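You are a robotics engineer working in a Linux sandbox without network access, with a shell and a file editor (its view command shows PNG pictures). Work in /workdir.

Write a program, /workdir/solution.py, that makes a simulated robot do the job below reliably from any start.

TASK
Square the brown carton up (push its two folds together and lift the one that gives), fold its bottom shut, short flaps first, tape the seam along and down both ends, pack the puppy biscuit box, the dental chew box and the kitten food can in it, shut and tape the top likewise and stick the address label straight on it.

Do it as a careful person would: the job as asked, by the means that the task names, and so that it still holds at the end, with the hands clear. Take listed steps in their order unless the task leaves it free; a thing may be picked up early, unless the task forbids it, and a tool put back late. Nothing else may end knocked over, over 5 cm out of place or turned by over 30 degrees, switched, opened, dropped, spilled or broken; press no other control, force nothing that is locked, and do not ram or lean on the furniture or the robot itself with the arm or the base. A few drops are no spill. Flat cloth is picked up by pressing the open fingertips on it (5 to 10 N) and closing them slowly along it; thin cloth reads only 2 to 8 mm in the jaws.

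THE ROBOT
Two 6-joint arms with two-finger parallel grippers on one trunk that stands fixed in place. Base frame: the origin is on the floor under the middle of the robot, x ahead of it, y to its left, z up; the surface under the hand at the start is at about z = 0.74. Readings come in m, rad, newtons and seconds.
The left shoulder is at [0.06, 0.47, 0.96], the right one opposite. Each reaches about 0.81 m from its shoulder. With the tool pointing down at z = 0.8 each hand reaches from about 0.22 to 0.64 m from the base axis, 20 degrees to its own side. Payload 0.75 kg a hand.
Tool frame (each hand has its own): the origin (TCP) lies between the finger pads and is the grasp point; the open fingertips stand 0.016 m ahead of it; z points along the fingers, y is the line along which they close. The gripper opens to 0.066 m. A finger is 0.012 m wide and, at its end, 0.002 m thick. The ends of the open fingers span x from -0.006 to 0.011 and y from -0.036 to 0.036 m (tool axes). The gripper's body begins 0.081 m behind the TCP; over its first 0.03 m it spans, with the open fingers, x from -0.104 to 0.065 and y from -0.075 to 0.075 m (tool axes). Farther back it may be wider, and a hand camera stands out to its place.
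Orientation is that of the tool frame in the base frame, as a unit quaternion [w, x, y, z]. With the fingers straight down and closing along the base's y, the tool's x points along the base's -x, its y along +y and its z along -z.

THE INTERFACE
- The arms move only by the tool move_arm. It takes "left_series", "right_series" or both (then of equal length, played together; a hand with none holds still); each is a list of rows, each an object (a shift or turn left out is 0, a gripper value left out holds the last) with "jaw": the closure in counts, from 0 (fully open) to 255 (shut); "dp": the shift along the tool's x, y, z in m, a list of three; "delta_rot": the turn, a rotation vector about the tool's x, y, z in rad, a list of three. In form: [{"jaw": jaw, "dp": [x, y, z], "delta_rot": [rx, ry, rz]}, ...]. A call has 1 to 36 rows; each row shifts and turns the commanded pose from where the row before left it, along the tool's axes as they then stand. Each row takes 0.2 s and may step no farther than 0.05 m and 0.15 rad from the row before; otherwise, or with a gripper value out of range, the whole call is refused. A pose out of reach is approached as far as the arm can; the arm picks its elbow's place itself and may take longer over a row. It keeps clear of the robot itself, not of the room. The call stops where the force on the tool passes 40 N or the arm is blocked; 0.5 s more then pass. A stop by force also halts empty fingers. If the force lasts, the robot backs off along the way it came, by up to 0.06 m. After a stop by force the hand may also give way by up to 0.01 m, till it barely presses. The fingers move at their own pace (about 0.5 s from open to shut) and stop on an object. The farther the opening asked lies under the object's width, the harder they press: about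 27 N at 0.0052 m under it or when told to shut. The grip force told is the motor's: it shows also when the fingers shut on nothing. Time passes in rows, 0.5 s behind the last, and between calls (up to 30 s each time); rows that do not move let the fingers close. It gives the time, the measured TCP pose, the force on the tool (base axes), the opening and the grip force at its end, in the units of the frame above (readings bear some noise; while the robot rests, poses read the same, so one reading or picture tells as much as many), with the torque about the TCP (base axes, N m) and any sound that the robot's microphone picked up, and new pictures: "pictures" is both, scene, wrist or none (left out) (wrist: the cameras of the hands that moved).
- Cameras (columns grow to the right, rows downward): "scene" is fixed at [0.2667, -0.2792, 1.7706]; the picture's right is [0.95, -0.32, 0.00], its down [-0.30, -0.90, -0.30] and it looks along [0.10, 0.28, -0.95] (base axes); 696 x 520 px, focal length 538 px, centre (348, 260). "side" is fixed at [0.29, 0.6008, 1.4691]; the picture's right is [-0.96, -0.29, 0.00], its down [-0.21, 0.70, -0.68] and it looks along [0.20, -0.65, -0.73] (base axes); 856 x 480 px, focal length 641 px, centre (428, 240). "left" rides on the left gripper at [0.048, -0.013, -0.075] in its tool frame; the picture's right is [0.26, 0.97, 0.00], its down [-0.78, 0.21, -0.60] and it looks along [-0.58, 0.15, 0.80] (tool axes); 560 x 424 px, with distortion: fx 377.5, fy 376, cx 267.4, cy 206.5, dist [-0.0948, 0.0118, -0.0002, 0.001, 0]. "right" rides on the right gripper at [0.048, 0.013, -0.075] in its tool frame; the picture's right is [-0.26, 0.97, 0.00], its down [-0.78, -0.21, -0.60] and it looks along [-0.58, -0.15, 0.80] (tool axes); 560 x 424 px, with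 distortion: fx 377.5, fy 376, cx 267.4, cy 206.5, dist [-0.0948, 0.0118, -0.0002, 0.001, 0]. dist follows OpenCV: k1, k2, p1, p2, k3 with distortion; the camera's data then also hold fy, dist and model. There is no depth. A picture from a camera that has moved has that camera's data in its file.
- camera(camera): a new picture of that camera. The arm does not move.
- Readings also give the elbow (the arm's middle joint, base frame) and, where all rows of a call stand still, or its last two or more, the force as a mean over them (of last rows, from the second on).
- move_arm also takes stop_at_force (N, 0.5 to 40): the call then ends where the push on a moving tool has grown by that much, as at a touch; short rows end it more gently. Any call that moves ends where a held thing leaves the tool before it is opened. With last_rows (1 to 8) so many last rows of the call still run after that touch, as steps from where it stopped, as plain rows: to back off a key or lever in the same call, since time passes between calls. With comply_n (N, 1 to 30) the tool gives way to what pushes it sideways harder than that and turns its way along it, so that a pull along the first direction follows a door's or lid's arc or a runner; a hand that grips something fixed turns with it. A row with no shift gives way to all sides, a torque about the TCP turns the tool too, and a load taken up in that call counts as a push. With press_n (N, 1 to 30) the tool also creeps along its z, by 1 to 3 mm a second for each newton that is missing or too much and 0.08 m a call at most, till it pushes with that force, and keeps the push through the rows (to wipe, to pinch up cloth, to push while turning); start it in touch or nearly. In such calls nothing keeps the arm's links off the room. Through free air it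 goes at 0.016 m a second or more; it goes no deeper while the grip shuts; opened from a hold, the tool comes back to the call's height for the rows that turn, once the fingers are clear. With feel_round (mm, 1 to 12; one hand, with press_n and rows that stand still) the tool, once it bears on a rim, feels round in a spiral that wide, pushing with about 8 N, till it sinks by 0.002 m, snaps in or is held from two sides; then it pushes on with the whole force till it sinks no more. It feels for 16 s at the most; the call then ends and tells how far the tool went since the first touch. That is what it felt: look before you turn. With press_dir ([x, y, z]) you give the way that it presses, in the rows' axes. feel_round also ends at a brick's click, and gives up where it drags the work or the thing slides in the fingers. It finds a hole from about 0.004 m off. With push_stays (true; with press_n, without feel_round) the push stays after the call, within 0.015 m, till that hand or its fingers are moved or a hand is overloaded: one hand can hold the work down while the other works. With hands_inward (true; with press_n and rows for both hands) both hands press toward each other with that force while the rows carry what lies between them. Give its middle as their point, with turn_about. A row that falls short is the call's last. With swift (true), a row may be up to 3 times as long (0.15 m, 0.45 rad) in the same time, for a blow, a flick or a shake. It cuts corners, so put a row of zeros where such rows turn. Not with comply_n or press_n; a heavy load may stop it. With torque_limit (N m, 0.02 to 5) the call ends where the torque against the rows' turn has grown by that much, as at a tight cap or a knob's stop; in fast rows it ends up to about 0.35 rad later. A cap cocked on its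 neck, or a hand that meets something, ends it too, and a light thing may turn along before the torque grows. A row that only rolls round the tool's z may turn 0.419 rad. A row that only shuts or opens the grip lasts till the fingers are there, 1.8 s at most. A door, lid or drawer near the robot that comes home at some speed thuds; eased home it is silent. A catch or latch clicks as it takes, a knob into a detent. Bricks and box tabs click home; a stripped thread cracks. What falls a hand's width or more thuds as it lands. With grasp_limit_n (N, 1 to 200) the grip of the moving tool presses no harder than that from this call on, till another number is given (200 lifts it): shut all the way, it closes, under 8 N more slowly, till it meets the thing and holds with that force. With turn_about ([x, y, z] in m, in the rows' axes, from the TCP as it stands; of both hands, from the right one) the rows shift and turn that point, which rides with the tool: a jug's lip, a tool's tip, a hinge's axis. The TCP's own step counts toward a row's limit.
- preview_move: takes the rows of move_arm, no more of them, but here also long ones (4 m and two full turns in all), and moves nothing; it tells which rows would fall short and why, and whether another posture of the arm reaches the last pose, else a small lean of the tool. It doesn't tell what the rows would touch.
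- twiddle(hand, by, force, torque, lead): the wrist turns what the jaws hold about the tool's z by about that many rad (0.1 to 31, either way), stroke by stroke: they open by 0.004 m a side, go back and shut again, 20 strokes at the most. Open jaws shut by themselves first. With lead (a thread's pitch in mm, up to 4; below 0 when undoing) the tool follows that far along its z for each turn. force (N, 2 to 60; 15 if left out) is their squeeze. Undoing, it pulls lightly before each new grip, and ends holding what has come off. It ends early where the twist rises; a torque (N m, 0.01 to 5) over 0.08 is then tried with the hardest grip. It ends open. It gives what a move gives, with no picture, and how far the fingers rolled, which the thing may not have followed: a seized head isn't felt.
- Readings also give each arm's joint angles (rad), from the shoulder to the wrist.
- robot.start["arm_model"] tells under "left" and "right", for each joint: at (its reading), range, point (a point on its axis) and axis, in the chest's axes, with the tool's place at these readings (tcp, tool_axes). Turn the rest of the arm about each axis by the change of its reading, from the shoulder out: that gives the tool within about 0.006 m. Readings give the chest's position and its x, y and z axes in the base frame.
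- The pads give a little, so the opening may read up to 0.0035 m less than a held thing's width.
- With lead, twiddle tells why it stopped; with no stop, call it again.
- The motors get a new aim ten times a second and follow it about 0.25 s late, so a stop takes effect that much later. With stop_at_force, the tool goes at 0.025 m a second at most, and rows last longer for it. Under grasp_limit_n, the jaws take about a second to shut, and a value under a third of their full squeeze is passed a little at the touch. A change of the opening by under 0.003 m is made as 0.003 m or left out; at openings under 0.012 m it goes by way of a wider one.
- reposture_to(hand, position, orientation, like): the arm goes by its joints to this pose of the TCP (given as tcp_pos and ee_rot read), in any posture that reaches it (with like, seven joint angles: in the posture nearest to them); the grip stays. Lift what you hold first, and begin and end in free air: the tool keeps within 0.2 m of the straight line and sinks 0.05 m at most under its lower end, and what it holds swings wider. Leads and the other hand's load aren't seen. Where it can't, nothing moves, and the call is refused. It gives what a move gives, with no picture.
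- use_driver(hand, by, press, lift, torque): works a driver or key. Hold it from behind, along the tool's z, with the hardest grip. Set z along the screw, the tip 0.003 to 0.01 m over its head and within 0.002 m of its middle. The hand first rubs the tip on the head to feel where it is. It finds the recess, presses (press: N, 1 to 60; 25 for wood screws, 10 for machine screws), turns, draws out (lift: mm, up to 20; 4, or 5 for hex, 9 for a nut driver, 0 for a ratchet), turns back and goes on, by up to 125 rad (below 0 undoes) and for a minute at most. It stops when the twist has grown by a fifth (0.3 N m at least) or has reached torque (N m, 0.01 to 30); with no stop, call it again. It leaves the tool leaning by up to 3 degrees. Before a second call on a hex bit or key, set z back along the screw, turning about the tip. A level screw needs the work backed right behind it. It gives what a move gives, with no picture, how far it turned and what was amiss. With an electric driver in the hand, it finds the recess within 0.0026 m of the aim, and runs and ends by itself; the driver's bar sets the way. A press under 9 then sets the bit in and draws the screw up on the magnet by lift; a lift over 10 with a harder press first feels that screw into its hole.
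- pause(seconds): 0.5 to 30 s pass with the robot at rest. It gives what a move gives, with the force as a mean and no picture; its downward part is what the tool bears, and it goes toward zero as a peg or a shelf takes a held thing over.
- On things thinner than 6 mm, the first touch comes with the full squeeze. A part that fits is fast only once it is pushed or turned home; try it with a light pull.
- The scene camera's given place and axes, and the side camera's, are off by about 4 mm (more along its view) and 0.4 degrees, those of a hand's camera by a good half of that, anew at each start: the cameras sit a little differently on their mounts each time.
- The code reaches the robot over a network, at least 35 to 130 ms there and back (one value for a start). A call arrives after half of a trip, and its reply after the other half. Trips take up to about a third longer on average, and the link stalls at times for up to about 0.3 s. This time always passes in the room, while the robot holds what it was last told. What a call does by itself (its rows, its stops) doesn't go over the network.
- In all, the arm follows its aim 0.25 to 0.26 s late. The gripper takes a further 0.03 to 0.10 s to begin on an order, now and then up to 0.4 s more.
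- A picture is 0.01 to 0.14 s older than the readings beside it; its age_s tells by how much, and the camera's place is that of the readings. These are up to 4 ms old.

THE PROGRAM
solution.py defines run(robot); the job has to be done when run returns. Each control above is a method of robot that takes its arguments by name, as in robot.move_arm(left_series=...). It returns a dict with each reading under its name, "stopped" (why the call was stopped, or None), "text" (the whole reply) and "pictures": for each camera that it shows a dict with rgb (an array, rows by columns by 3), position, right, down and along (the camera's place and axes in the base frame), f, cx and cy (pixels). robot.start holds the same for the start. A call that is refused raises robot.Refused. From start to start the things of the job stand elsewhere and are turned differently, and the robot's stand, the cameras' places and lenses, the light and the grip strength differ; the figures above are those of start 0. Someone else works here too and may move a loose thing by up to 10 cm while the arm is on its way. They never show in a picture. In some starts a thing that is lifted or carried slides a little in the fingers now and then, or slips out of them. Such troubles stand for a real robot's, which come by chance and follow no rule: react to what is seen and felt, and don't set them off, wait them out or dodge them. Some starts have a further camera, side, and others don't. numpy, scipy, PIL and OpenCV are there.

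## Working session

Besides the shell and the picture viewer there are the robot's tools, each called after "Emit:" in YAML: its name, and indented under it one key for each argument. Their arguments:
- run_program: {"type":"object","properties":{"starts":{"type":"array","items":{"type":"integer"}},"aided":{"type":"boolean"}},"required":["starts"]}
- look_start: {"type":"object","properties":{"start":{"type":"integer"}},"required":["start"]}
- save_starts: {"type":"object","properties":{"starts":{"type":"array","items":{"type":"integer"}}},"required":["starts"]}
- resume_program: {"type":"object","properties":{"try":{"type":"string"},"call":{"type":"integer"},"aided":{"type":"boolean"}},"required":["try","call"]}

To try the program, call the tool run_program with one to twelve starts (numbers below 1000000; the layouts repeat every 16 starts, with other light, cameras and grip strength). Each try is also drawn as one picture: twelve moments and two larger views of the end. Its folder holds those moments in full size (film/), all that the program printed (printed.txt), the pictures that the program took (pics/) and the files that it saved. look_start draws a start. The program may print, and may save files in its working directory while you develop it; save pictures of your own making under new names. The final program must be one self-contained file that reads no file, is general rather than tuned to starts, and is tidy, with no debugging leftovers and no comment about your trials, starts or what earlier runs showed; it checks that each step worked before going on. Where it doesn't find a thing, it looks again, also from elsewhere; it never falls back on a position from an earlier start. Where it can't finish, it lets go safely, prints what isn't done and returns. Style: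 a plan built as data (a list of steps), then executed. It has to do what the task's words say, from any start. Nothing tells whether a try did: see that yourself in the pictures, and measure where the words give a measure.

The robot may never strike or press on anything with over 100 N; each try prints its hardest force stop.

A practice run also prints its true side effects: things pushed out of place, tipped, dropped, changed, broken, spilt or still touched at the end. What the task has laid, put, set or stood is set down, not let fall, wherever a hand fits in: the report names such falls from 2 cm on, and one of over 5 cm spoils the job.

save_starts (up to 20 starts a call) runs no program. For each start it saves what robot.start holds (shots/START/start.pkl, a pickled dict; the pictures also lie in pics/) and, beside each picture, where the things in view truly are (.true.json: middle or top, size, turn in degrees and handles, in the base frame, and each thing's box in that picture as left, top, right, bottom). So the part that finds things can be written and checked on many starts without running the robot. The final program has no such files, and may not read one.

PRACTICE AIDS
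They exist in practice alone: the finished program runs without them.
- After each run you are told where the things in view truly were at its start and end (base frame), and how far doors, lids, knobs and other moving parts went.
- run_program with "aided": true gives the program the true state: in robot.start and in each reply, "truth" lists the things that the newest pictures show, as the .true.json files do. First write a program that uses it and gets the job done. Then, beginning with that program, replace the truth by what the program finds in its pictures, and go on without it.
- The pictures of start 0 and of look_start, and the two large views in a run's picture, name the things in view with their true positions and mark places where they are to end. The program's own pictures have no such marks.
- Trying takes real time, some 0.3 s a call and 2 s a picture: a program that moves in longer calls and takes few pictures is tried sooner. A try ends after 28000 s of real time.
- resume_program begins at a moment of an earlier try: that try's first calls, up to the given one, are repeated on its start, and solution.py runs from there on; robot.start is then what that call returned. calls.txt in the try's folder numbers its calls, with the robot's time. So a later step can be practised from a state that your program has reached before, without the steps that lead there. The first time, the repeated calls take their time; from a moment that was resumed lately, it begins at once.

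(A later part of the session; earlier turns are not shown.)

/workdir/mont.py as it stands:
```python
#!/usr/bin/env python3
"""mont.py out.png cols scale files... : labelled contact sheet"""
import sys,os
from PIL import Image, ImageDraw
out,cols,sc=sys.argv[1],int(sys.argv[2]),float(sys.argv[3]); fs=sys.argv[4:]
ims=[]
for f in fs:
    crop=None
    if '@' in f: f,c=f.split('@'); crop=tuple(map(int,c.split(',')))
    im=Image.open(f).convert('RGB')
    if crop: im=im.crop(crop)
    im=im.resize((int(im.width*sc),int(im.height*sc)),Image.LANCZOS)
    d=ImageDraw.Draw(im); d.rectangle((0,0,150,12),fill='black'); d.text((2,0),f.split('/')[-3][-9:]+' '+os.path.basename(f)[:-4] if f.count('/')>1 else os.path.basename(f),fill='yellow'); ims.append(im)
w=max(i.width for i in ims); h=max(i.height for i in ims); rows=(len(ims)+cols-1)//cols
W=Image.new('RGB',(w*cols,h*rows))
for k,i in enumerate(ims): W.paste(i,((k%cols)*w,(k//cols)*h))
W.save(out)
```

```bash
cd /workdir; ls; ls src exp runs | head -200; cat src/a_base.py src/b_cam.py src/c_arm.py
```

```text
__pycache__
exp
last.sh
mk.sh
mont.py
pics
runs
shots
show.sh
solution.py
src
start0
v
exp:
ba.py
ba0.py
camerr.py
e1.py
e10.py
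e11.py
e12.py
e13.py
e14.py
e15.py
e16.py
e17.py
e18.py
e19.py
e2.py
e20.py
e21.py
e22.py
e23.py
e24.py
e25.py
e26.py
e27.py
e28.py
e29.py
e3.py
e30.py
e31.py
e32.py
e33.py
e34.py
e35.py
e36.py
e37.py
e38.py
e39.py
e4.py
e40.py
e41.py
e42.py
e43.py
e44.py
e45.py
e46.py
e47.py
e48.py
e49.py
e5.py
e50.py
e51.py
e52.py
e53.py
e54.py
e55.py
e56.py
e57.py
e58.py
e59.py
e6.py
e60.py
e61.py
e62.py
e7.py
e8.py
e9.py
fitf.py
fitg.py
fith.py
fitk.py
grip.py
off.py
plot.py
sfm.py
xlib.py
ylib.py

runs:
002_start0
003_start0
004_start0
005_start0
006_start0
007_start0
008_start0
009_start0
010_start0
011_start0
012_start0
013_start0
014_start0
015_start0
016_start0
017_start0
018_start0
019_start0
019_start1
020_start0
021_start0
021_start6
022_start0
023_start0
024_start0
025_start0
026_start0
027_start0
028_start0
029_start0
030_start0
031_start0
032_start0
033_start0
034_start0
035_start0
036_start0
037_start0
038_start0
039_start0
040_start0
041_start0
042_start0
043_start0
044_start0
045_start0
046_start0
047_start0
048_start0
049_start0
050_start0
051_start0
052_start0
053_start0
054_start0
055_start0
056_start0
057_start0
058_start0
059_start0
060_start0
061_start0
062_start0
063_start0
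064_start0
065_start0
066_start0
067_start0
068_start0
069_start0
070_start0
071_start0
072_start0
073_start0
074_start0
075_start0
076_start0
077_start0
078_start0
079_start0
080_start0
081_start0
082_start0
083_start0

src:
a_base.py
b_cam.py
c_arm.py
d_motion.py
import math
import numpy as np
import cv2
from scipy.spatial.transform import Rotation
from scipy.optimize import least_squares

X, Y, Z = np.eye(3)
HANDS = ("left", "right")
rad, deg = np.radians, np.degrees


def vec(*a):
    return np.array(a, float)


def unit(v):
    v = np.asarray(v, float)
    return v / np.linalg.norm(v)


def rot(v):
    """Rotation matrix of a rotation vector."""
    return cv2.Rodrigues(np.asarray(v, float))[0]


def rotvec(R):
    return Rotation.from_matrix(R).as_rotvec()


def from_quat(q):
    return Rotation.from_quat([q[1], q[2], q[3], q[0]]).as_matrix()


def to_quat(R):
    x, y, z, w = Rotation.from_matrix(R).as_quat()
    return [float(w), float(x), float(y), float(z)]


def pose(p=(0, 0, 0), R=None):
    T = np.eye(4)
    T[:3, 3] = p
    if R is not None:
        T[:3, :3] = R
    return T


def inv(T):
    return pose(-T[:3, :3].T @ T[:3, 3], T[:3, :3].T)


def apply(T, pts):
    return np.asarray(pts, float) @ T[:3, :3].T + T[:3, 3]


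def aim(z, y=None, x=None):
    """Tool axes with the fingers along z and the tool's y (or x) as near as may be to the one given."""
    z = unit(z)
    if y is not None:
        x = unit(np.cross(y, z))
    else:
        x = unit(np.asarray(x, float) - z * np.dot(x, z))
    return np.column_stack([x, np.cross(z, x), z])


def between(A, B, s):
    return pose(A[:3, 3] + s * (B[:3, 3] - A[:3, 3]), A[:3, :3] @ rot(s * rotvec(A[:3, :3].T @ B[:3, :3])))


def gap(A, B):
    return np.linalg.norm(B[:3, 3] - A[:3, 3]), np.linalg.norm(rotvec(A[:3, :3].T @ B[:3, :3]))


def wrap(a, period=2 * math.pi):
    return (a + period / 2) % period - period / 2


class View:
    """A picture with its camera: T is the camera's pose (right, down, along) in the base frame."""

    def __init__(self, data):
        self.rgb = np.asarray(data["rgb"], np.uint8) if "rgb" in data else None
        u, _, vt = np.linalg.svd(np.column_stack([data["right"], data["down"], data["along"]]))
        self.T = pose(data["position"], u @ vt)
        self.f = vec(data["f"], data.get("fy", data["f"]))
        self.c = vec(data["cx"], data["cy"])
        self.dist = np.asarray(data.get("dist", np.zeros(5)), float)

    def project(self, pts, T=None):
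        T = self.T if T is None else T
        q = (np.asarray(pts, float) - T[:3, 3]) @ T[:3, :3]
        n = q[..., :2] / np.maximum(q[..., 2:], 1e-3)
        r2 = np.minimum((n * n).sum(-1, keepdims=True), 2.0)
        return n * (1 + self.dist[0] * r2 + self.dist[1] * r2 * r2) * self.f + self.c

    def rays(self, px, T=None):
        T = self.T if T is None else T
        d = (np.asarray(px, float) - self.c) / self.f
        n = d
        for _ in range(6):
            r2 = (n * n).sum(-1, keepdims=True)
            n = d / (1 + self.dist[0] * r2 + self.dist[1] * r2 * r2)
        return np.concatenate([n, np.ones(n.shape[:-1] + (1,))], -1) @ T[:3, :3].T

    def on_level(self, px, z, T=None):
        T = self.T if T is None else T
        d = self.rays(px, T)
        return T[:3, 3] + d * ((z - T[2, 3]) / d[..., 2:])


SHOULDER = {"left": vec(0.06, 0.47, 0.96), "right": vec(0.06, -0.47, 0.96)}
MIRROR = {"left": vec(-1, 1, 1, -1, 1, -1), "right": np.ones(6)}
UPPER, UPPER_BEND, FORE, HAND = 0.3059, 0.1974, 0.3, 0.1998
LIMITS = np.array([[-3.05, 3.05], [-1.81, 1.22], [0.035, 3.1], [-3.05, 3.05], [-1.83, 2.19], [-3.05, 3.05]])


def rz(a):
    c, s = math.cos(a), math.sin(a)
    return np.array([[c, -s, 0], [s, c, 0], [0, 0, 1.0]])


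def ry(a):
    c, s = math.cos(a), math.sin(a)
    return np.array([[c, 0, s], [0, 1.0, 0], [-s, 0, c]])


def rx(a):
    c, s = math.cos(a), math.sin(a)
    return np.array([[1.0, 0, 0], [0, c, -s], [0, s, c]])


def forward(hand, q):
    """Tool pose, elbow and wrist for six joint angles (counted as on the right arm)."""
    elbow = SHOULDER[hand] + UPPER * (rz(q[0]) @ ry(q[1] + UPPER_BEND))[:, 2]
    R = rz(q[0]) @ ry(q[1] + q[2])
    wrist = elbow + FORE * R[:, 2]
    R = R @ rz(q[3]) @ ry(q[4]) @ rz(q[5])
    return pose(wrist + HAND * R[:, 2], R), elbow, wrist


def postures(hand, T):
    """The elbow-up joint angles that give a tool pose: none, or one for each way of bending the wrist."""
    w = T[:3, 3] - HAND * T[:3, 2] - SHOULDER[hand]
    d = np.linalg.norm(w)
    if not 0.1 < d < UPPER + FORE - 0.001:
        return []
    q0 = math.atan2(w[1], w[0])
    lean = math.atan2(math.hypot(w[0], w[1]), w[2]) - math.acos((UPPER ** 2 + d * d - FORE ** 2) / (2 * UPPER * d))
    q1 = lean - UPPER_BEND
    q2 = math.acos((d * d - UPPER ** 2 - FORE ** 2) / (2 * UPPER * FORE)) + UPPER_BEND
    M = (rz(q0) @ ry(q1 + q2)).T @ T[:3, :3]
    a, b, c = math.atan2(M[1, 2], M[0, 2]), math.acos(np.clip(M[2, 2], -1, 1)), math.atan2(M[2, 1], -M[2, 0])
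    return [vec(q0, q1, q2, a, b, c), vec(q0, q1, q2, wrap(a + math.pi), -b, wrap(c + math.pi))]


def slack(q):
    """How far the joints are from their nearest limit."""
    return float(min((q - LIMITS[:, 0]).min(), (LIMITS[:, 1] - q).min()))
```

```bash
cd /workdir; cat src/d_motion.py; cat exp/grip.py; cat mk.sh show.sh last.sh
```

```text
TIP = 0.016
TABLE = 0.74
OPEN, SHUT = 0.066, 0.0
STIFFNESS = vec(80, 225, 165, 65, 85, 28)
FRICTION = vec(4.2, 4.0, 4.0, 2.0, 1.8, 4.8) / 1000
FRICTION_PER_LOAD = vec(0, 0.48, 0.4, 0, 0, 0)
SAG = np.array([[0, 11, 0, 0, 0, 0], [0, 24, 19, 0, 0, 0], [0, 19, 9, 35, 24, 0]]) / 1000


class Failure(Exception):
    """A step could not be done."""


def tip(point, R):
    """The tool pose with axes R whose fingertips are at the point."""
    return pose(np.asarray(point, float) - TIP * R[:, 2], R)


def shifted(T, by):
    return pose(T[:3, 3] + by, T[:3, :3])


def levers(hand, q):
    """The tool pose and a function that gives the joint torques of a force at a point."""
    T, elbow, wrist = forward(hand, q)
    level, fore = rz(q[0])[:, 1], rz(q[0]) @ ry(q[1] + q[2])
    axes = np.array([Z, level, level, fore[:, 2], (fore @ rz(q[3]))[:, 1], T[:3, 2]])
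    pivots = np.array([SHOULDER[hand], SHOULDER[hand], elbow, wrist, wrist, wrist])
    return T, (elbow, wrist, T[:3, 3]), lambda point, force: (np.cross(point - pivots, force) * axes).sum(1)


class Arm:
    """One soft arm. It leads each wanted pose by the sag and the friction of its joints, and by the wanted push."""

    def __init__(self, hand, reading):
        self.hand = hand
        self.zero, self.flex, self.play = np.zeros((3, 6))
        self.way, self.trim = np.zeros((2, 6))
        self.push, self.touch, self.load, self.opening = np.zeros(3), TIP * Z, (0.0, np.zeros(3)), OPEN
        self.read(reading)
        self.sent = self.read_pose
        self.stay()

    def read(self, reading):
        h = self.hand
        self.read_pose = pose(reading[h + "_tcp_pos"], from_quat(reading[h + "_ee_rot"]))
        self.joints = np.array(reading[h + "_joint angles"])[[0, 1, 3, 4, 5, 6]] * MIRROR[h]
        self.force, self.width = np.array(reading[h + "_wrist_force"]), reading[h + "_width"]

    def weight_lag(self, q):
        T, points, torque = levers(self.hand, q)
        lag = sum(sag * torque(point, Z) for sag, point in zip(SAG, points))
        return lag + torque(apply(T, self.load[1]), 9.81 * self.load[0] * Z) / STIFFNESS

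    def error(self, q):
        """How far the joints truly stand from their readings."""
        lag = self.weight_lag(q)
        return self.zero - self.flex * lag - self.play * np.tanh(lag / 0.0005)

    @property
    def pose(self):
        return forward(self.hand, self.joints + self.error(self.joints))[0]

    @property
    def tip(self):
        return apply(self.pose, TIP * Z)

    def stay(self):
        """Want the pose that the arm has now."""
        self.q, self.goal, self.push = self.joints + self.error(self.joints), self.pose, np.zeros(3)

    def follow(self, T, q):
        """The joint angles for a pose, going on from q."""
        near = [q + wrap(p - q) for p in postures(self.hand, T)]
        near = min(near, key=lambda p: np.abs(p - q).sum()) if near else None
        if near is None or slack(near) < 0.01:
            raise Failure(f"the {self.hand} arm cannot reach {T[:3, 3].round(3)}")
        return near

    def lead(self, q, way, push):
        """The pose to command so that the joints come to q and the fingertips push as wanted."""
        T, _, torque = levers(self.hand, q)
        lag = self.weight_lag(q)
        lag = lag + way * (FRICTION + FRICTION_PER_LOAD * np.abs(lag)) + torque(apply(T, self.touch), push) / STIFFNESS
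        return forward(self.hand, q - self.error(q) + lag + self.trim)[0]

    def track(self, stations):
        """The arm's states (goal, q, way, push, sent) along a list of (pose, push)."""
        states, q, way = [], self.q, self.way
        for T, push in stations:
            q, last = self.follow(T, q), q
            way = np.clip(way + (q - last) / 0.002, -1, 1)
            states.append((T, q, way, push, self.lead(q, way, push)))
        return states


class Robot:
    """Both arms and the cameras."""

    def __init__(self, link):
        self.link, self.reading = link, link.start
        self.arm = {hand: Arm(hand, link.start) for hand in HANDS}
        self.left, self.right = self.arm["left"], self.arm["right"]

    def take(self, reading):
        self.reading = reading
        for arm in self.arm.values():
            arm.read(reading)

    def move(self, left=(), right=(), push=None, jaws=None, speed=0.025, turn=0.1, **options):
        """Take the hands through their poses together. push and jaws give a hand its push (N) and its opening (m).

        Both hands get rows in every call, since an idle one would let its push go. Returns why it stopped, or None.
        """
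        paths = {h: [self.arm[h].goal] + ([p] if isinstance(p, np.ndarray) else list(p))
                 for h, p in zip(HANDS, (left, right))}
        legs = max(2, *map(len, paths.values()))
        paths = {h: p + p[-1:] * (legs - len(p)) for h, p in paths.items()}
        pushes = {h: (a.push, np.asarray((push or {}).get(h, a.push), float)) for h, a in self.arm.items()}
        stations = {h: [] for h in HANDS}
        for leg in range(legs - 1):
            gaps = [gap(p[leg], p[leg + 1]) for p in paths.values()]
            rows = max(max(d / speed, a / turn) for d, a in gaps)
            if leg == 0:
                rows = max(rows, *(np.linalg.norm(b - a) / 4 for a, b in pushes.values()))
            rows = max(1, math.ceil(rows - 1e-6))
            for s in np.arange(1, rows + 1) / rows:
                for h, (a, b) in pushes.items():
                    stations[h].append((between(paths[h][leg], paths[h][leg + 1], s), b if leg else a + s * (b - a)))
        states = {h: self.arm[h].track(stations[h]) for h in HANDS}
        for hand, opening in (jaws or {}).items():
            self.arm[hand].opening = opening
        for first in range(0, len(states["left"]), 36):
            stopped = self.play({h: s[first:first + 36] for h, s in states.items()}, options)
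            if stopped:
                return stopped
        return None

    def play(self, states, options):
        series = {}
        for hand, arm in self.arm.items():
            poses = [arm.sent] + [state[-1] for state in states[hand]]
            steps = [inv(A) @ B for A, B in zip(poses, poses[1:])]
            jaw = int(round(255 * (1 - arm.opening / OPEN)))
            series[hand + "_series"] = [{"jaw": jaw, "dp": D[:3, 3].round(7).tolist(),
                                         "delta_rot": rotvec(D[:3, :3]).round(7).tolist()} for D in steps]
        self.take(self.link.move_arm(**series, **options))
        stopped = self.reading["stopped"] or ("fell short" if "approached as far" in self.reading["text"] else None)
        for hand, arm in self.arm.items():
            if stopped:
                arm.sent = arm.read_pose
                arm.stay()
            else:
                arm.goal, arm.q, arm.way, arm.push, arm.sent = states[hand][-1]
        return stopped

    def settle(self, *hands, within=0.001):
        """In free air: trim away what the joints still lack of their goal."""
        for _ in range(3):
            off = [self.arm[h] for h in hands if gap(self.arm[h].pose, self.arm[h].goal)[0] > within]
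            if not off:
                return
            for arm in off:
                lack = arm.q - arm.joints - arm.error(arm.joints)
                arm.trim += lack
                arm.way = np.where(np.abs(lack) > 0.0016, np.sign(lack), arm.way)
            self.move()

    def anchor(self, hand, T=None):
        """In free air: go to a pose by the joints, after which the commanded pose is known exactly."""
        arm = self.arm[hand]
        T = arm.goal if T is None else T
        q = arm.follow(T, arm.q)
        arm.way, arm.trim, arm.push = np.clip(arm.way + (q - arm.q) / 0.002, -1, 1), np.zeros(6), np.zeros(3)
        sent = arm.lead(q, arm.way, arm.push)
        like = np.insert(q * MIRROR[hand], 2, 0.0).tolist()
        self.take(self.link.reposture_to(hand=hand, position=sent[:3, 3].tolist(), orientation=to_quat(sent[:3, :3]),
                                         like=like))
        arm.goal, arm.q, arm.sent = T, q, sent
def box_pts(x,y,z,step=0.01):
    g=[np.linspace(a,b,max(2,int(math.ceil((b-a)/step))+1)) for a,b in (x,y,z)]
    P=np.stack(np.meshgrid(*g,indexing='ij'),-1); m=np.ones(P.shape[:3],bool); m[1:-1,1:-1,1:-1]=False
    return P[m]
def finger_pts(w):
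    P=[]
    for z in np.arange(0.016,-0.076,-0.005):
        hx=min(0.003+(0.016-z)*0.32,0.023); t=min(0.002+(0.016-z)*0.37,0.025)
        for s in (1,-1): P+=[(x,s*(w/2+y),z) for x in (-hx,0,hx) for y in (0,t)]
    return np.array(P)
def body_pts(h):
    s=-0.013 if h=='left' else 0.013
    return np.vstack([box_pts((-0.035,0.022),(-0.075,0.075),(-0.098,-0.073)),box_pts((0.02,0.062),(s-0.012,s+0.012),(-0.09,-0.068)),
      box_pts((-0.04,0.02),(-0.022,0.022),(-0.135,-0.098)),box_pts((-0.105,-0.04),(-0.027,0.027),(-0.14,-0.097)),box_pts((-0.032,0.032),(-0.032,0.032),(-0.215,-0.135))])
BODY={h:body_pts(h) for h in HANDS}
def arm_pts(h,T,w=0.0,q=None,fingers=True):
    P=[apply(T,BODY[h])]
    if fingers: P.append(apply(T,finger_pts(w)))
    if q is not None:
        _,e,wr=forward(h,q); R=aim(wr-e,x=[0.01,0.02,1]); P.append(apply(pose(wr,R),box_pts((-0.035,0.035),(-0.035,0.035),(-0.3,0.0),0.025)))
    return np.vstack(P)
def best_q(h,T):
    c=[q for q in postures(h,T) if slack(q)>0.03 and q[4]>0]
    return c[0] if c else None
def stand_gap(P):
    e=np.column_stack([P[:,0]-0.172,P[:,2]-0.833])
    return e.max(1).min()
#!/bin/sh
# mk.sh exp [run call]
cd /workdir; cat src/[a-w]_*.py > solution.py
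python3 - "$2" "$3" >> solution.py <<'PY'
import sys,pickle,glob,base64
if sys.argv[1]:
    g=sys.argv[1]; g=g if '_' in g else '%03d_*'%int(g)
    d=pickle.load(open(glob.glob('runs/'+g)[0]+'/state.pkl','rb'))
    e=[e for e in d if e[0]<=int(sys.argv[2])][-1]
    print('import pickle,base64; STATE0=pickle.loads(base64.b64decode(%r)); N0=%s'%(base64.b64encode(pickle.dumps(e[1])),sys.argv[2]))
else: print('STATE0=None; N0=0')
PY
cat exp/grip.py exp/ylib.py exp/$1.py >> solution.py; python3 -m py_compile solution.py
#!/bin/sh
# show.sh n cols scale [crop] : log and last n pictures of the last run
cd /workdir; d=$(./last.sh); cat $d/log.txt; rm -f v/m.png
[ "$1" -gt 0 ] && ./mont.py v/m.png $2 $3 $(ls $d/pics/*.png | grep -v /000_ | tail -$1 | sed "/side/s/\$/$4/") 2>/dev/null; true
#!/bin/sh
ls -d /workdir/runs/* | sort | tail -1
```

```bash
cd /workdir; cat exp/ylib.py
```

```text
np.set_printoptions(suppress=True, precision=3, linewidth=200)
import pickle, builtins
_log=open('log.txt','w')
def print(*a,**k):
    builtins.print(*a,file=_log,**k); _log.flush()
STATE=[]
class Link:
    def __init__(s,robot): s._r=robot; s.start=robot.start; s.n=N0; s.Refused=robot.Refused; s.last=robot.start
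    def __getattr__(s,name):
        f=getattr(s._r,name)
        def call(**k):
            r=f(**k); s.n+=1
            if 'truth' in r and name!='camera': s.last=r
            for l in r['text'].split('\n'):
                if name!='camera' and ':' in l and not any(w in l.split(':')[0] for w in ('time','tcp_pos','ee_rot','wrist_force','moment','width','finger_force','joint angles','elbow','chest','allow a turn','stops so far','mean force','truth')): print('   TXT',s.n,l[:170])
            return r
        return call
class Bot(Robot):
    def __init__(s,robot):
        Robot.__init__(s,Link(robot))
        if STATE0:
            for h in HANDS: s.arm[h].__dict__.update(STATE0[h]); s.arm[h].read(robot.start)
            s.mem=STATE0.get('mem',{})
        else: s.mem={}
    def dump(s):
        STATE.append((s.link.n,{**{h:dict(s.arm[h].__dict__) for h in HANDS},'mem':s.mem})); STATE[-1]=pickle.loads(pickle.dumps(STATE[-1])); pickle.dump(STATE,open('state.pkl','wb'))
    def play(s,*a):
        r=Robot.play(s,*a); s.dump(); return r
    def anchor(s,*a):
        Robot.anchor(s,*a); s.dump()
    def go(s,tag=None,soft=False,**k):
        r=s.move(**k)
        if r and not soft: s.tell('STOP '+str(r)); raise Failure(r)
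        if tag is not None: s.tell(tag,[h for h in HANDS if h in k or np.any(s.arm[h].push) or h in k.get('jaws',{})])
        return r
    def tell(s,tag,hs=HANDS):
        print(f"[{s.link.n}] {tag} t={s.reading['time']}", s.carton())
        for h in hs:
            a=s.arm[h]; M=a.pose; T=a.goal
            print(f"      {h[0]} tip{a.tip} e{np.round(1000*(M[:3,3]-T[:3,3]))} r{np.round(deg(rotvec(M[:3,:3]@T[:3,:3].T)),1)} F{a.force} w{a.width}")
    def truth(s): return {t['name']:t for t in s.link.last.get('truth',[])}
    def carton(s):
        T=s.truth(); o=''
        if 'brown carton' in T: c=T['brown carton']; o=f"C{c['centre']} yaw{c['yaw']} tilt{c['tilt']} "
        for n,t in sorted(T.items()):
            if n.startswith('brown carton') and 'now' in t and ('wall' in n or abs(t['now'])>1.5): o+=''.join(w[0] for w in n.split()[2:])+f"={t['now']:.1f} "
        return o
    def cam(s,*cs):
        for c in cs: r=s.link.camera(camera=c)
        return r
    def wait(s,t,tag='wait'):
        for i in range(int(t/7.2)+1):
            s.move(left=[s.left.goal]*max(1,min(36,int((t-7.2*i)/0.2))))
        s.tell(tag,())
def up(T,*d): return shifted(T,vec(*d))
def mount(h):
    s=1 if h=='left' else -1
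    u,_,vt=np.linalg.svd(np.array([[0.2588*s,0.9659,0],[-0.776,0.208*s,-0.596],[-0.5757,0.1543*s,0.803]]).T)
    return pose([0.048,-0.013*s,-0.075],u@vt)
def jpath(arm,T):
    "poses along a straight line in joint space"
    c=[q for q in postures(arm.hand,T) if slack(q)>0.02 and q[4]>0]
    if not c: raise Failure(f'no posture {arm.hand} {T[:3,3]}')
    q1=min(c,key=lambda q:np.abs(q-arm.q).sum()); n=int(np.abs(q1-arm.q).max()/0.06)+1
    return [forward(arm.hand,arm.q+(q1-arm.q)*i/n)[0] for i in range(1,n)]+[T]
def run(robot):
    try: main(Bot(robot))
    except Failure as e: print('FAIL',e)
Z0={'left':vec(15.17,-4.95,-2.27,-29.08,21.53,-30.16)/1000,'right':vec(1.39,-9.27,7.67,12.01,-14.95,42.18)/1000}
def cal0(b):
    for h in HANDS: b.arm[h].zero=Z0[h]; b.arm[h].stay()
def jgo(b,tag=None,**k):
    for h in HANDS:
        if h in k: k[h]=jpath(b.arm[h],k[h])
    return b.go(tag=tag,**k)
def gunt(b):
    t=b.truth().get('red tape gun'); return None if t is None else {k:t[k] for k in t if k in('centre','yaw','tilt','handles','foot_top_z')}
ROLLER=vec(0.238,-0.031,0)
def gun_at(roller,lead,travel):
    t=unit(travel); u=-Z*math.cos(lead)-t*math.sin(lead); w=np.cross(-Z,-t); v=np.cross(w,u)
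    R=np.column_stack([u,v,w]); return pose(np.asarray(roller)-R@ROLLER,R)
def names(b,skip=('brown carton',)):
    return {n:{k:v for k,v in t.items() if k!='name' and k!='box'} for n,t in b.truth().items() if 'tape' in n or 'strip' in n}
def flap(b,name):
    return b.truth().get('brown carton '+name)
def cframe(b):
    "carton centre, long axis (right->left wall), from the truth"
    T=b.truth(); l,r=[vec(*T['brown carton %s wall'%s]['centre']) for s in ('left','right')]
    return (l+r)/2, unit(l-r)
def lean(az,t,x=None,y=None):
    "tool leaning t deg from down, pointing toward azimuth az deg"
    d=vec(math.cos(rad(az)),math.sin(rad(az)),0); z=-Z*math.cos(rad(t))+d*math.sin(rad(t))
    return aim(z,y=y) if y is not None else aim(z,x=-d if x is None else x)
def place(b,wall,c1,turn,ztop,tag='place'):
    "pinch the upright flap over a long wall (wall = outward normal approx) and bring the carton centre to c1"
    T=b.truth(); c,n=cframe(b)
    f=[vec(*T[k]['centre']) for k in ('brown carton front wall','brown carton back wall','brown carton') if k in T]
    f=max([p for p in f]+[2*c-p for p in f],key=lambda p:(p-c)@wall)
    m=unit(np.cross(n,Z)); t=unit(np.cross(f-c,Z)); ang=rad(T['brown carton']['yaw']); t=vec(math.cos(ang),math.sin(ang),0); m=np.cross(t,Z); m*=np.sign(m@wall)
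    p=c+m*0.087; p[2]=ztop-0.022
    best=None
    for s in (1,-1):
        R=aim(-Z,y=s*m); G=pose(p,R)
        P=[pose(c+(c1-c)*k*vec(1,1,0),rz(turn*k))@pose(-c)@G for k in np.linspace(0,1,9)]
        qs=[best_q('right',x) for x in P]
        if all(q is not None for q in qs) and np.abs(np.diff(qs,axis=0)).max()<0.6:
            sc=min(slack(q) for q in qs)-0.1*abs(qs[0][5]-b.right.q[5])
            if best is None or sc>best[0]: best=(sc,P)
    P=best[1]
    jgo(b,right=up(P[0],0,0,0.06),jaws={'right':0.04})
    b.go(right=P[0],speed=0.012); b.go(jaws={'right':0}); b.go('pinched',right=[P[0]]*4)
    b.go(tag,right=P[1:],speed=0.012,turn=0.07)
    b.go(jaws={'right':0.04},right=[P[-1]]*4,soft=True); b.go('off',right=up(P[-1],0,0,0.06),soft=True)
def kframe(b,toward=X):
    c,t=cframe(b); t=t*np.sign(t@toward); return pose([c[0],c[1],TABLE],np.column_stack([t,np.cross(Z,t),Z]))
def edge(K,s,a,pitch,out=0.0,along=0.0,back=0.025,hz=0.187):
    p=rad(pitch); R=aim(-Z*math.sin(p)-s*Y*math.cos(p),x=-Z)
    a=rad(a); E=vec(along,s*0.087,hz)+0.086*(Z*math.cos(a)-s*Y*math.sin(a))+Z*(out+0.002*math.sin(a))
    return K@pose(E-R@vec(0.003+0.32*max(back,0),0,TIP-max(back,0))+s*Y*max(-back,0),R)
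def eforce(K,s,f,pitch):
    k=rad(18-min(pitch,18)); return K[:3,:3]@(f*(-Z*math.cos(k)-s*Y*math.sin(k)))
def getgun(b):
    G=pose([0.382,-0.541,0.769],rz(rad(5)))
    t=rad(15); H=pose([0.056,0,-0.009],aim(vec(math.sin(t),0,-math.cos(t)),x=-X)); T=G@H
    jgo(b,None,right=up(T,0,0,0.2),jaws={'right':0.04}); b.go(right=up(T,0,0,0.05)); b.go(right=T,speed=0.012)
    b.go(jaws={'right':0},right=[T]*6)
    b.right.load=(0.2,apply(inv(H),[0.12,0.02,0])); b.go(right=up(T,0,0,0.01),speed=0.005)
    b.right.load=(0.45,apply(inv(H),[0.12,0.02,0])); b.go(right=up(T,0,0,0.04),speed=0.005); b.wait(1)
    b.go('lift',right=up(T,0,0.02,0.16),speed=0.01); b.wait(1)
    b.go('turn',right=gun_at([0.5,-0.38,0.82],0,-X)@H,speed=0.012,turn=0.06); b.wait(1)
    b.cam('side'); g=gunt(b); print(g)
    return g
def gunpose(b):
    "gun frame from the truth's handle and centre, given that it only turns about the tool's y"
    g=gunt(b); T=b.right.pose; h=apply(inv(T),g['handles'][0]); c=apply(inv(T),g['centre'])
    d=c-h; u=unit([d[0],0,d[2]]); v=Y*np.sign(d[1]); H=inv(pose(h*vec(1,0,1),np.column_stack([u,v,np.cross(u,v)])))
    return H,d
def kframe(b,toward=X):
    T=b.truth()
    if not all('brown carton %s wall'%s in T for s in ('left','right')): b.move(); T=b.truth()
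    if all('brown carton %s wall'%s in T for s in ('left','right')): c,t=cframe(b)
    else:
        f=T['brown carton']; t=rz(rad(f['yaw']))@X; c=vec(*f['centre']); m=np.cross(Z,t)
        o=[vec(*v['centre']) for k,v in T.items() if k.startswith('brown carton ') and ('back' in k or 'left' in k or 'right' in k) and 'centre' in v][0]
        c=c+m*0.087*np.sign((o-c)@m)
    t=t*np.sign(t@toward); return pose([c[0],c[1],TABLE],np.column_stack([t,np.cross(Z,t),Z]))
def gunsetup(b):
    K=kframe(b); t=-K[:3,0]; R=K[:3,:3]
    if 'H' not in b.mem:
        u=unit([0,0.326,-0.945]); G=pose([0.529,-0.401,1.048],np.column_stack([u,X,np.cross(u,X)]))
        b.mem['H']=inv(G)@b.right.pose; b.mem['K']=K
    H=b.mem['H']; K=b.mem['K']; t=-K[:3,0]; R=K[:3,:3]
    b.right.touch=apply(inv(H),ROLLER); b.right.load=(0.45,apply(inv(H),[0.12,0.02,0]))
    g=lambda x,z,l,y=0: gun_at(apply(K,[x,y,z]),rad(l),t)@H
    def go(x,z,l,f,speed=0.004,y=0):
        b.go(right=g(x,z,l,y),push={'right':R@vec(*f)},speed=speed,turn=0.04); gt=gunt(b)
        s=''
        if gt:
            h=apply(inv(K),gt['handles'][0]); c=apply(inv(K),gt['centre']); s=f'h{h} c{c}'
        print(f"[{b.link.n}] x{x} z{z} l{l} f{f} roller{apply(inv(K)@b.right.pose@inv(H),ROLLER)} F{R.T@b.right.force} {s}", {n:t.get('centre') for n,t in b.truth().items() if ('tape' in n or 'strip' in n) and n!='red tape gun'} or '')
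    return K,g,go
def gunfit(b):
    "tool pose in the gun frame, from the truth (gun turned only about the tool's y)"
    g=gunt(b)
    if g is None: return None
    T=b.right.pose; h=apply(inv(T),g['handles'][0]); c=apply(inv(T),g['centre']); d=c-h
    return f"h{h} d{d} theta {deg(math.atan2(d[2],abs(d[0]))):.1f}"
def getgun2(b,th=40,u0=0.056):
    G=pose([0.382,-0.541,0.769],rz(rad(5)))
    t=rad(th); H=pose([u0,0,-0.009],aim(vec(math.sin(t),0,-math.cos(t)),x=X)); T=G@H
    jgo(b,None,right=up(T,0.03,0,0.25),jaws={'right':0.04}); b.go(right=up(T,0,0,0.05)); b.go('at',right=T,speed=0.012); print(b.right.q)
    b.go(jaws={'right':0},right=[T]*6); b.cam('right'); print(gunfit(b))
    b.right.load=(0.2,apply(inv(H),[0.12,0.02,0])); b.go(right=up(T,0,0,0.01),speed=0.005)
    b.right.load=(0.45,apply(inv(H),[0.12,0.02,0])); b.go(right=up(T,0,0,0.04),speed=0.005); b.wait(1); print(gunfit(b))
    b.go('lift',right=up(T,0,0.02,0.22),speed=0.01); b.wait(1); print(gunfit(b)); b.cam('side')
    return H
class Taper:
    def __init__(s,b,K,H):
        s.b,s.K,s.H=b,K,H; s.R=K[:3,:3]; s.off=np.zeros(3)
        b.right.touch=apply(inv(H),ROLLER); b.right.load=(0.45,apply(inv(H),[0.12,0.02,0]))
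    def g(s,x,z,l): return gun_at(apply(s.K,vec(x,0,z)+s.off),rad(l),-s.R[:,0])@s.H
    def at(s): return apply(inv(s.K)@s.b.right.pose@inv(s.H),ROLLER)
    def true(s):
        gt=gunt(s.b)
        if not gt: return ''
        h=apply(inv(s.K),gt['handles'][0]); c=apply(inv(s.K),gt['centre']); d=c-h; G=inv(s.K)@s.b.right.pose@inv(s.H)
        e=G[:3,:3].T@d
        return f"slip w{deg(math.atan2(e[1],e[0]))-10.0:.1f} v{deg(math.atan2(e[2],e[0])):.1f}"
    def go(s,x,z,l,f=0,n=90,speed=0.004,learn=True,log=True):
        b=s.b; N=vec(math.cos(rad(n)),0,math.sin(rad(n)))
        b.go(right=s.g(x,z,l),push={'right':-f*s.R@N},speed=speed,turn=0.04)
        p=s.at(); e=p-vec(x,0,z)
        if learn:
            s.off[1]=np.clip(s.off[1]-0.7*e[1],-0.015,0.015)
            if f and n%90==0: k=0 if n!=90 else 2; s.off[k]=np.clip(e[k],-0.015,0.015)
        if log: print(f"[{b.link.n}] x{x:.3f} z{z:.3f} l{l:.0f} f{f} e{np.round(1000*e)} off{np.round(1000*s.off)} F{(s.R.T@b.right.force).round(0)} {s.true()}")
def look(b,h,eye,at,upv=Z):
    "put a wrist camera at eye looking at a point; any roll"
    best=None; z=unit(np.asarray(at)-eye); arm=b.arm[h]
    for r in np.arange(0,360,15):
        C=pose(eye,aim(z,y=-upv+0.01*X)@rz(rad(r))); T=C@inv(mount(h)); q=best_q(h,T)
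        if q is None: continue
        P=arm_pts(h,T,0.0,q); c=np.abs(q-arm.q).sum()-2*min(slack(q),0.4)-5*min(P[:,2].min(),1.0)
        if stand_gap(P)>0.02 and (best is None or c<best[0]): best=(c,T)
    if best is None: raise Failure('no view')
    jgo(b,**{h:best[1]}); b.cam(h)
def putgun(b):
    G=pose([0.382,-0.541,0.769],rz(rad(5))); H1=b.mem['H']
    t=rad(40); H0=pose([0.056,0,-0.009],aim(vec(math.sin(t),0,-math.cos(t)),x=X)); T=G@H0; b.right.touch=TIP*Z
    jgo(b,right=up(T,0,0.02,0.22),speed=0.015,turn=0.07); b.go(right=up(T,0,0,0.05),speed=0.012); print(gunt(b))
    b.right.load=(0.2,b.right.load[1]); b.go(right=up(T,0,0,0.012),speed=0.005)
    b.right.load=(0,np.zeros(3)); b.go('down',right=T,speed=0.005); print(gunt(b))
    b.go(right=[T]*4,jaws={'right':0.045},soft=True); b.go('off',right=up(T,0,0,0.08),soft=True); print(gunt(b))
def tumble(b,K,half,z0,z1,turn,zup,f=4,x0=0.0):
    "squeeze along K's y at height z0, roll by turn about y, set down with the pivot at z1"
    def poses(z,a,out=0.0):
        ph=a/turn; t0,t1=rad(15),rad(15 if abs(turn)>2 else 0)
        Rr=ry(a+0.25)@aim(Y,x=-Z); tl=rot(-X*(t0*max(0,1-3*ph)+t1*max(0,3*ph-2)))
        return dict(left=K@tip([x0,half+out,z],aim([0,-1,-0.27],x=-Z)),right=K@tip([x0,-half-out,z],tl@Rr))
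    n=K[:3,1]
    jgo(b,None,**{h:up(T,0,0,0.08) for h,T in poses(z0,0,0.04).items()},jaws={'left':0,'right':0.066})
    b.go(**poses(z0,0,0.02)); b.go('touch',**poses(z0,0),speed=0.005); b.go('squeeze',**poses(z0,0),push={'left':-f*n,'right':f*n}); b.cam('side')
    b.go('lift',**poses(zup,0),speed=0.01)
    for k in range(3):
        P=[poses(zup,turn*(k+s)/3) for s in np.linspace(0.1,1,10)]
        b.go('roll',left=[p['left'] for p in P],right=[p['right'] for p in P],turn=0.11); b.cam('side')
    b.go('down',**poses(z1,turn),speed=0.008); b.cam('side')
    b.go('free',**poses(z1,turn,0.02),push={'left':0*Z,'right':0*Z},speed=0.008,soft=True)
    b.go(**{h:up(T,0,0,0.12) for h,T in poses(z1,turn,0.04).items()}); b.cam('side')
def slip(b):
    T=b.truth(); g=lambda n: vec(*T[n]['centre']) if n in T else None
    l,r,c=g('brown carton left wall'),g('brown carton right wall'),g('brown carton')
    if l is None or r is None: 
        k=g('brown carton back wall')
        return f'wallc {c} {k} tip {b.left.tip} {b.right.tip}'
    m=(l+r)/2; ex=unit(l-r); ey=unit(c-m); ez=np.cross(ex,ey); R=np.column_stack([ex,ey,ez])
    return f'pivotL {(R.T@(b.left.tip-m)*1000).round()} pivotR {(R.T@(b.right.tip-m)*1000).round()} ex{ex} ez{ez}'
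def tumble(b,K,half,z0,z1,turn,zup,f=4,x0=0.0,t0=15,tl_=15):
    "squeeze along K's y at height z0, roll by turn about y, set down with the pivot at z1"
    def poses(z,a,out=0.0):
        ph=a/turn; t1=rad(15 if abs(turn)>2 else 0)
        Rr=ry(a+0.25)@aim(Y,x=-Z); tl=rot(-X*(rad(t0)*max(0,1-3*ph)+t1*max(0,3*ph-2)))
        return dict(left=K@tip([x0,half+out,z],aim([0,-1,-math.tan(rad(tl_))],x=-Z)),right=K@tip([x0,-half-out,z],tl@Rr))
    n=K[:3,1]
    jgo(b,None,**{h:up(T,0,0,0.08) for h,T in poses(z0,0,0.04).items()},jaws={'left':0,'right':0.066})
    b.go(**poses(z0,0,0.02)); b.go(**poses(z0,0),speed=0.005); b.go('squeeze',**poses(z0,0),push={'left':-f*n,'right':f*n}); print(slip(b))
    b.go(**poses(zup,0),speed=0.012); print(slip(b))
    for k in range(3):
        P=[poses(zup,turn*(k+s)/3) for s in np.linspace(0.1,1,10)]
        b.go(left=[p['left'] for p in P],right=[p['right'] for p in P],turn=0.13); print(slip(b))
    b.cam('side')
    b.go('down',**poses(z1,turn),speed=0.01); print(slip(b))
    b.go(**poses(z1,turn,0.02),push={'left':0*Z,'right':0*Z},speed=0.008,soft=True)
    b.go('free',**{h:up(T,0,0,0.12) for h,T in poses(z1,turn,0.04).items()}); b.cam('side')
```

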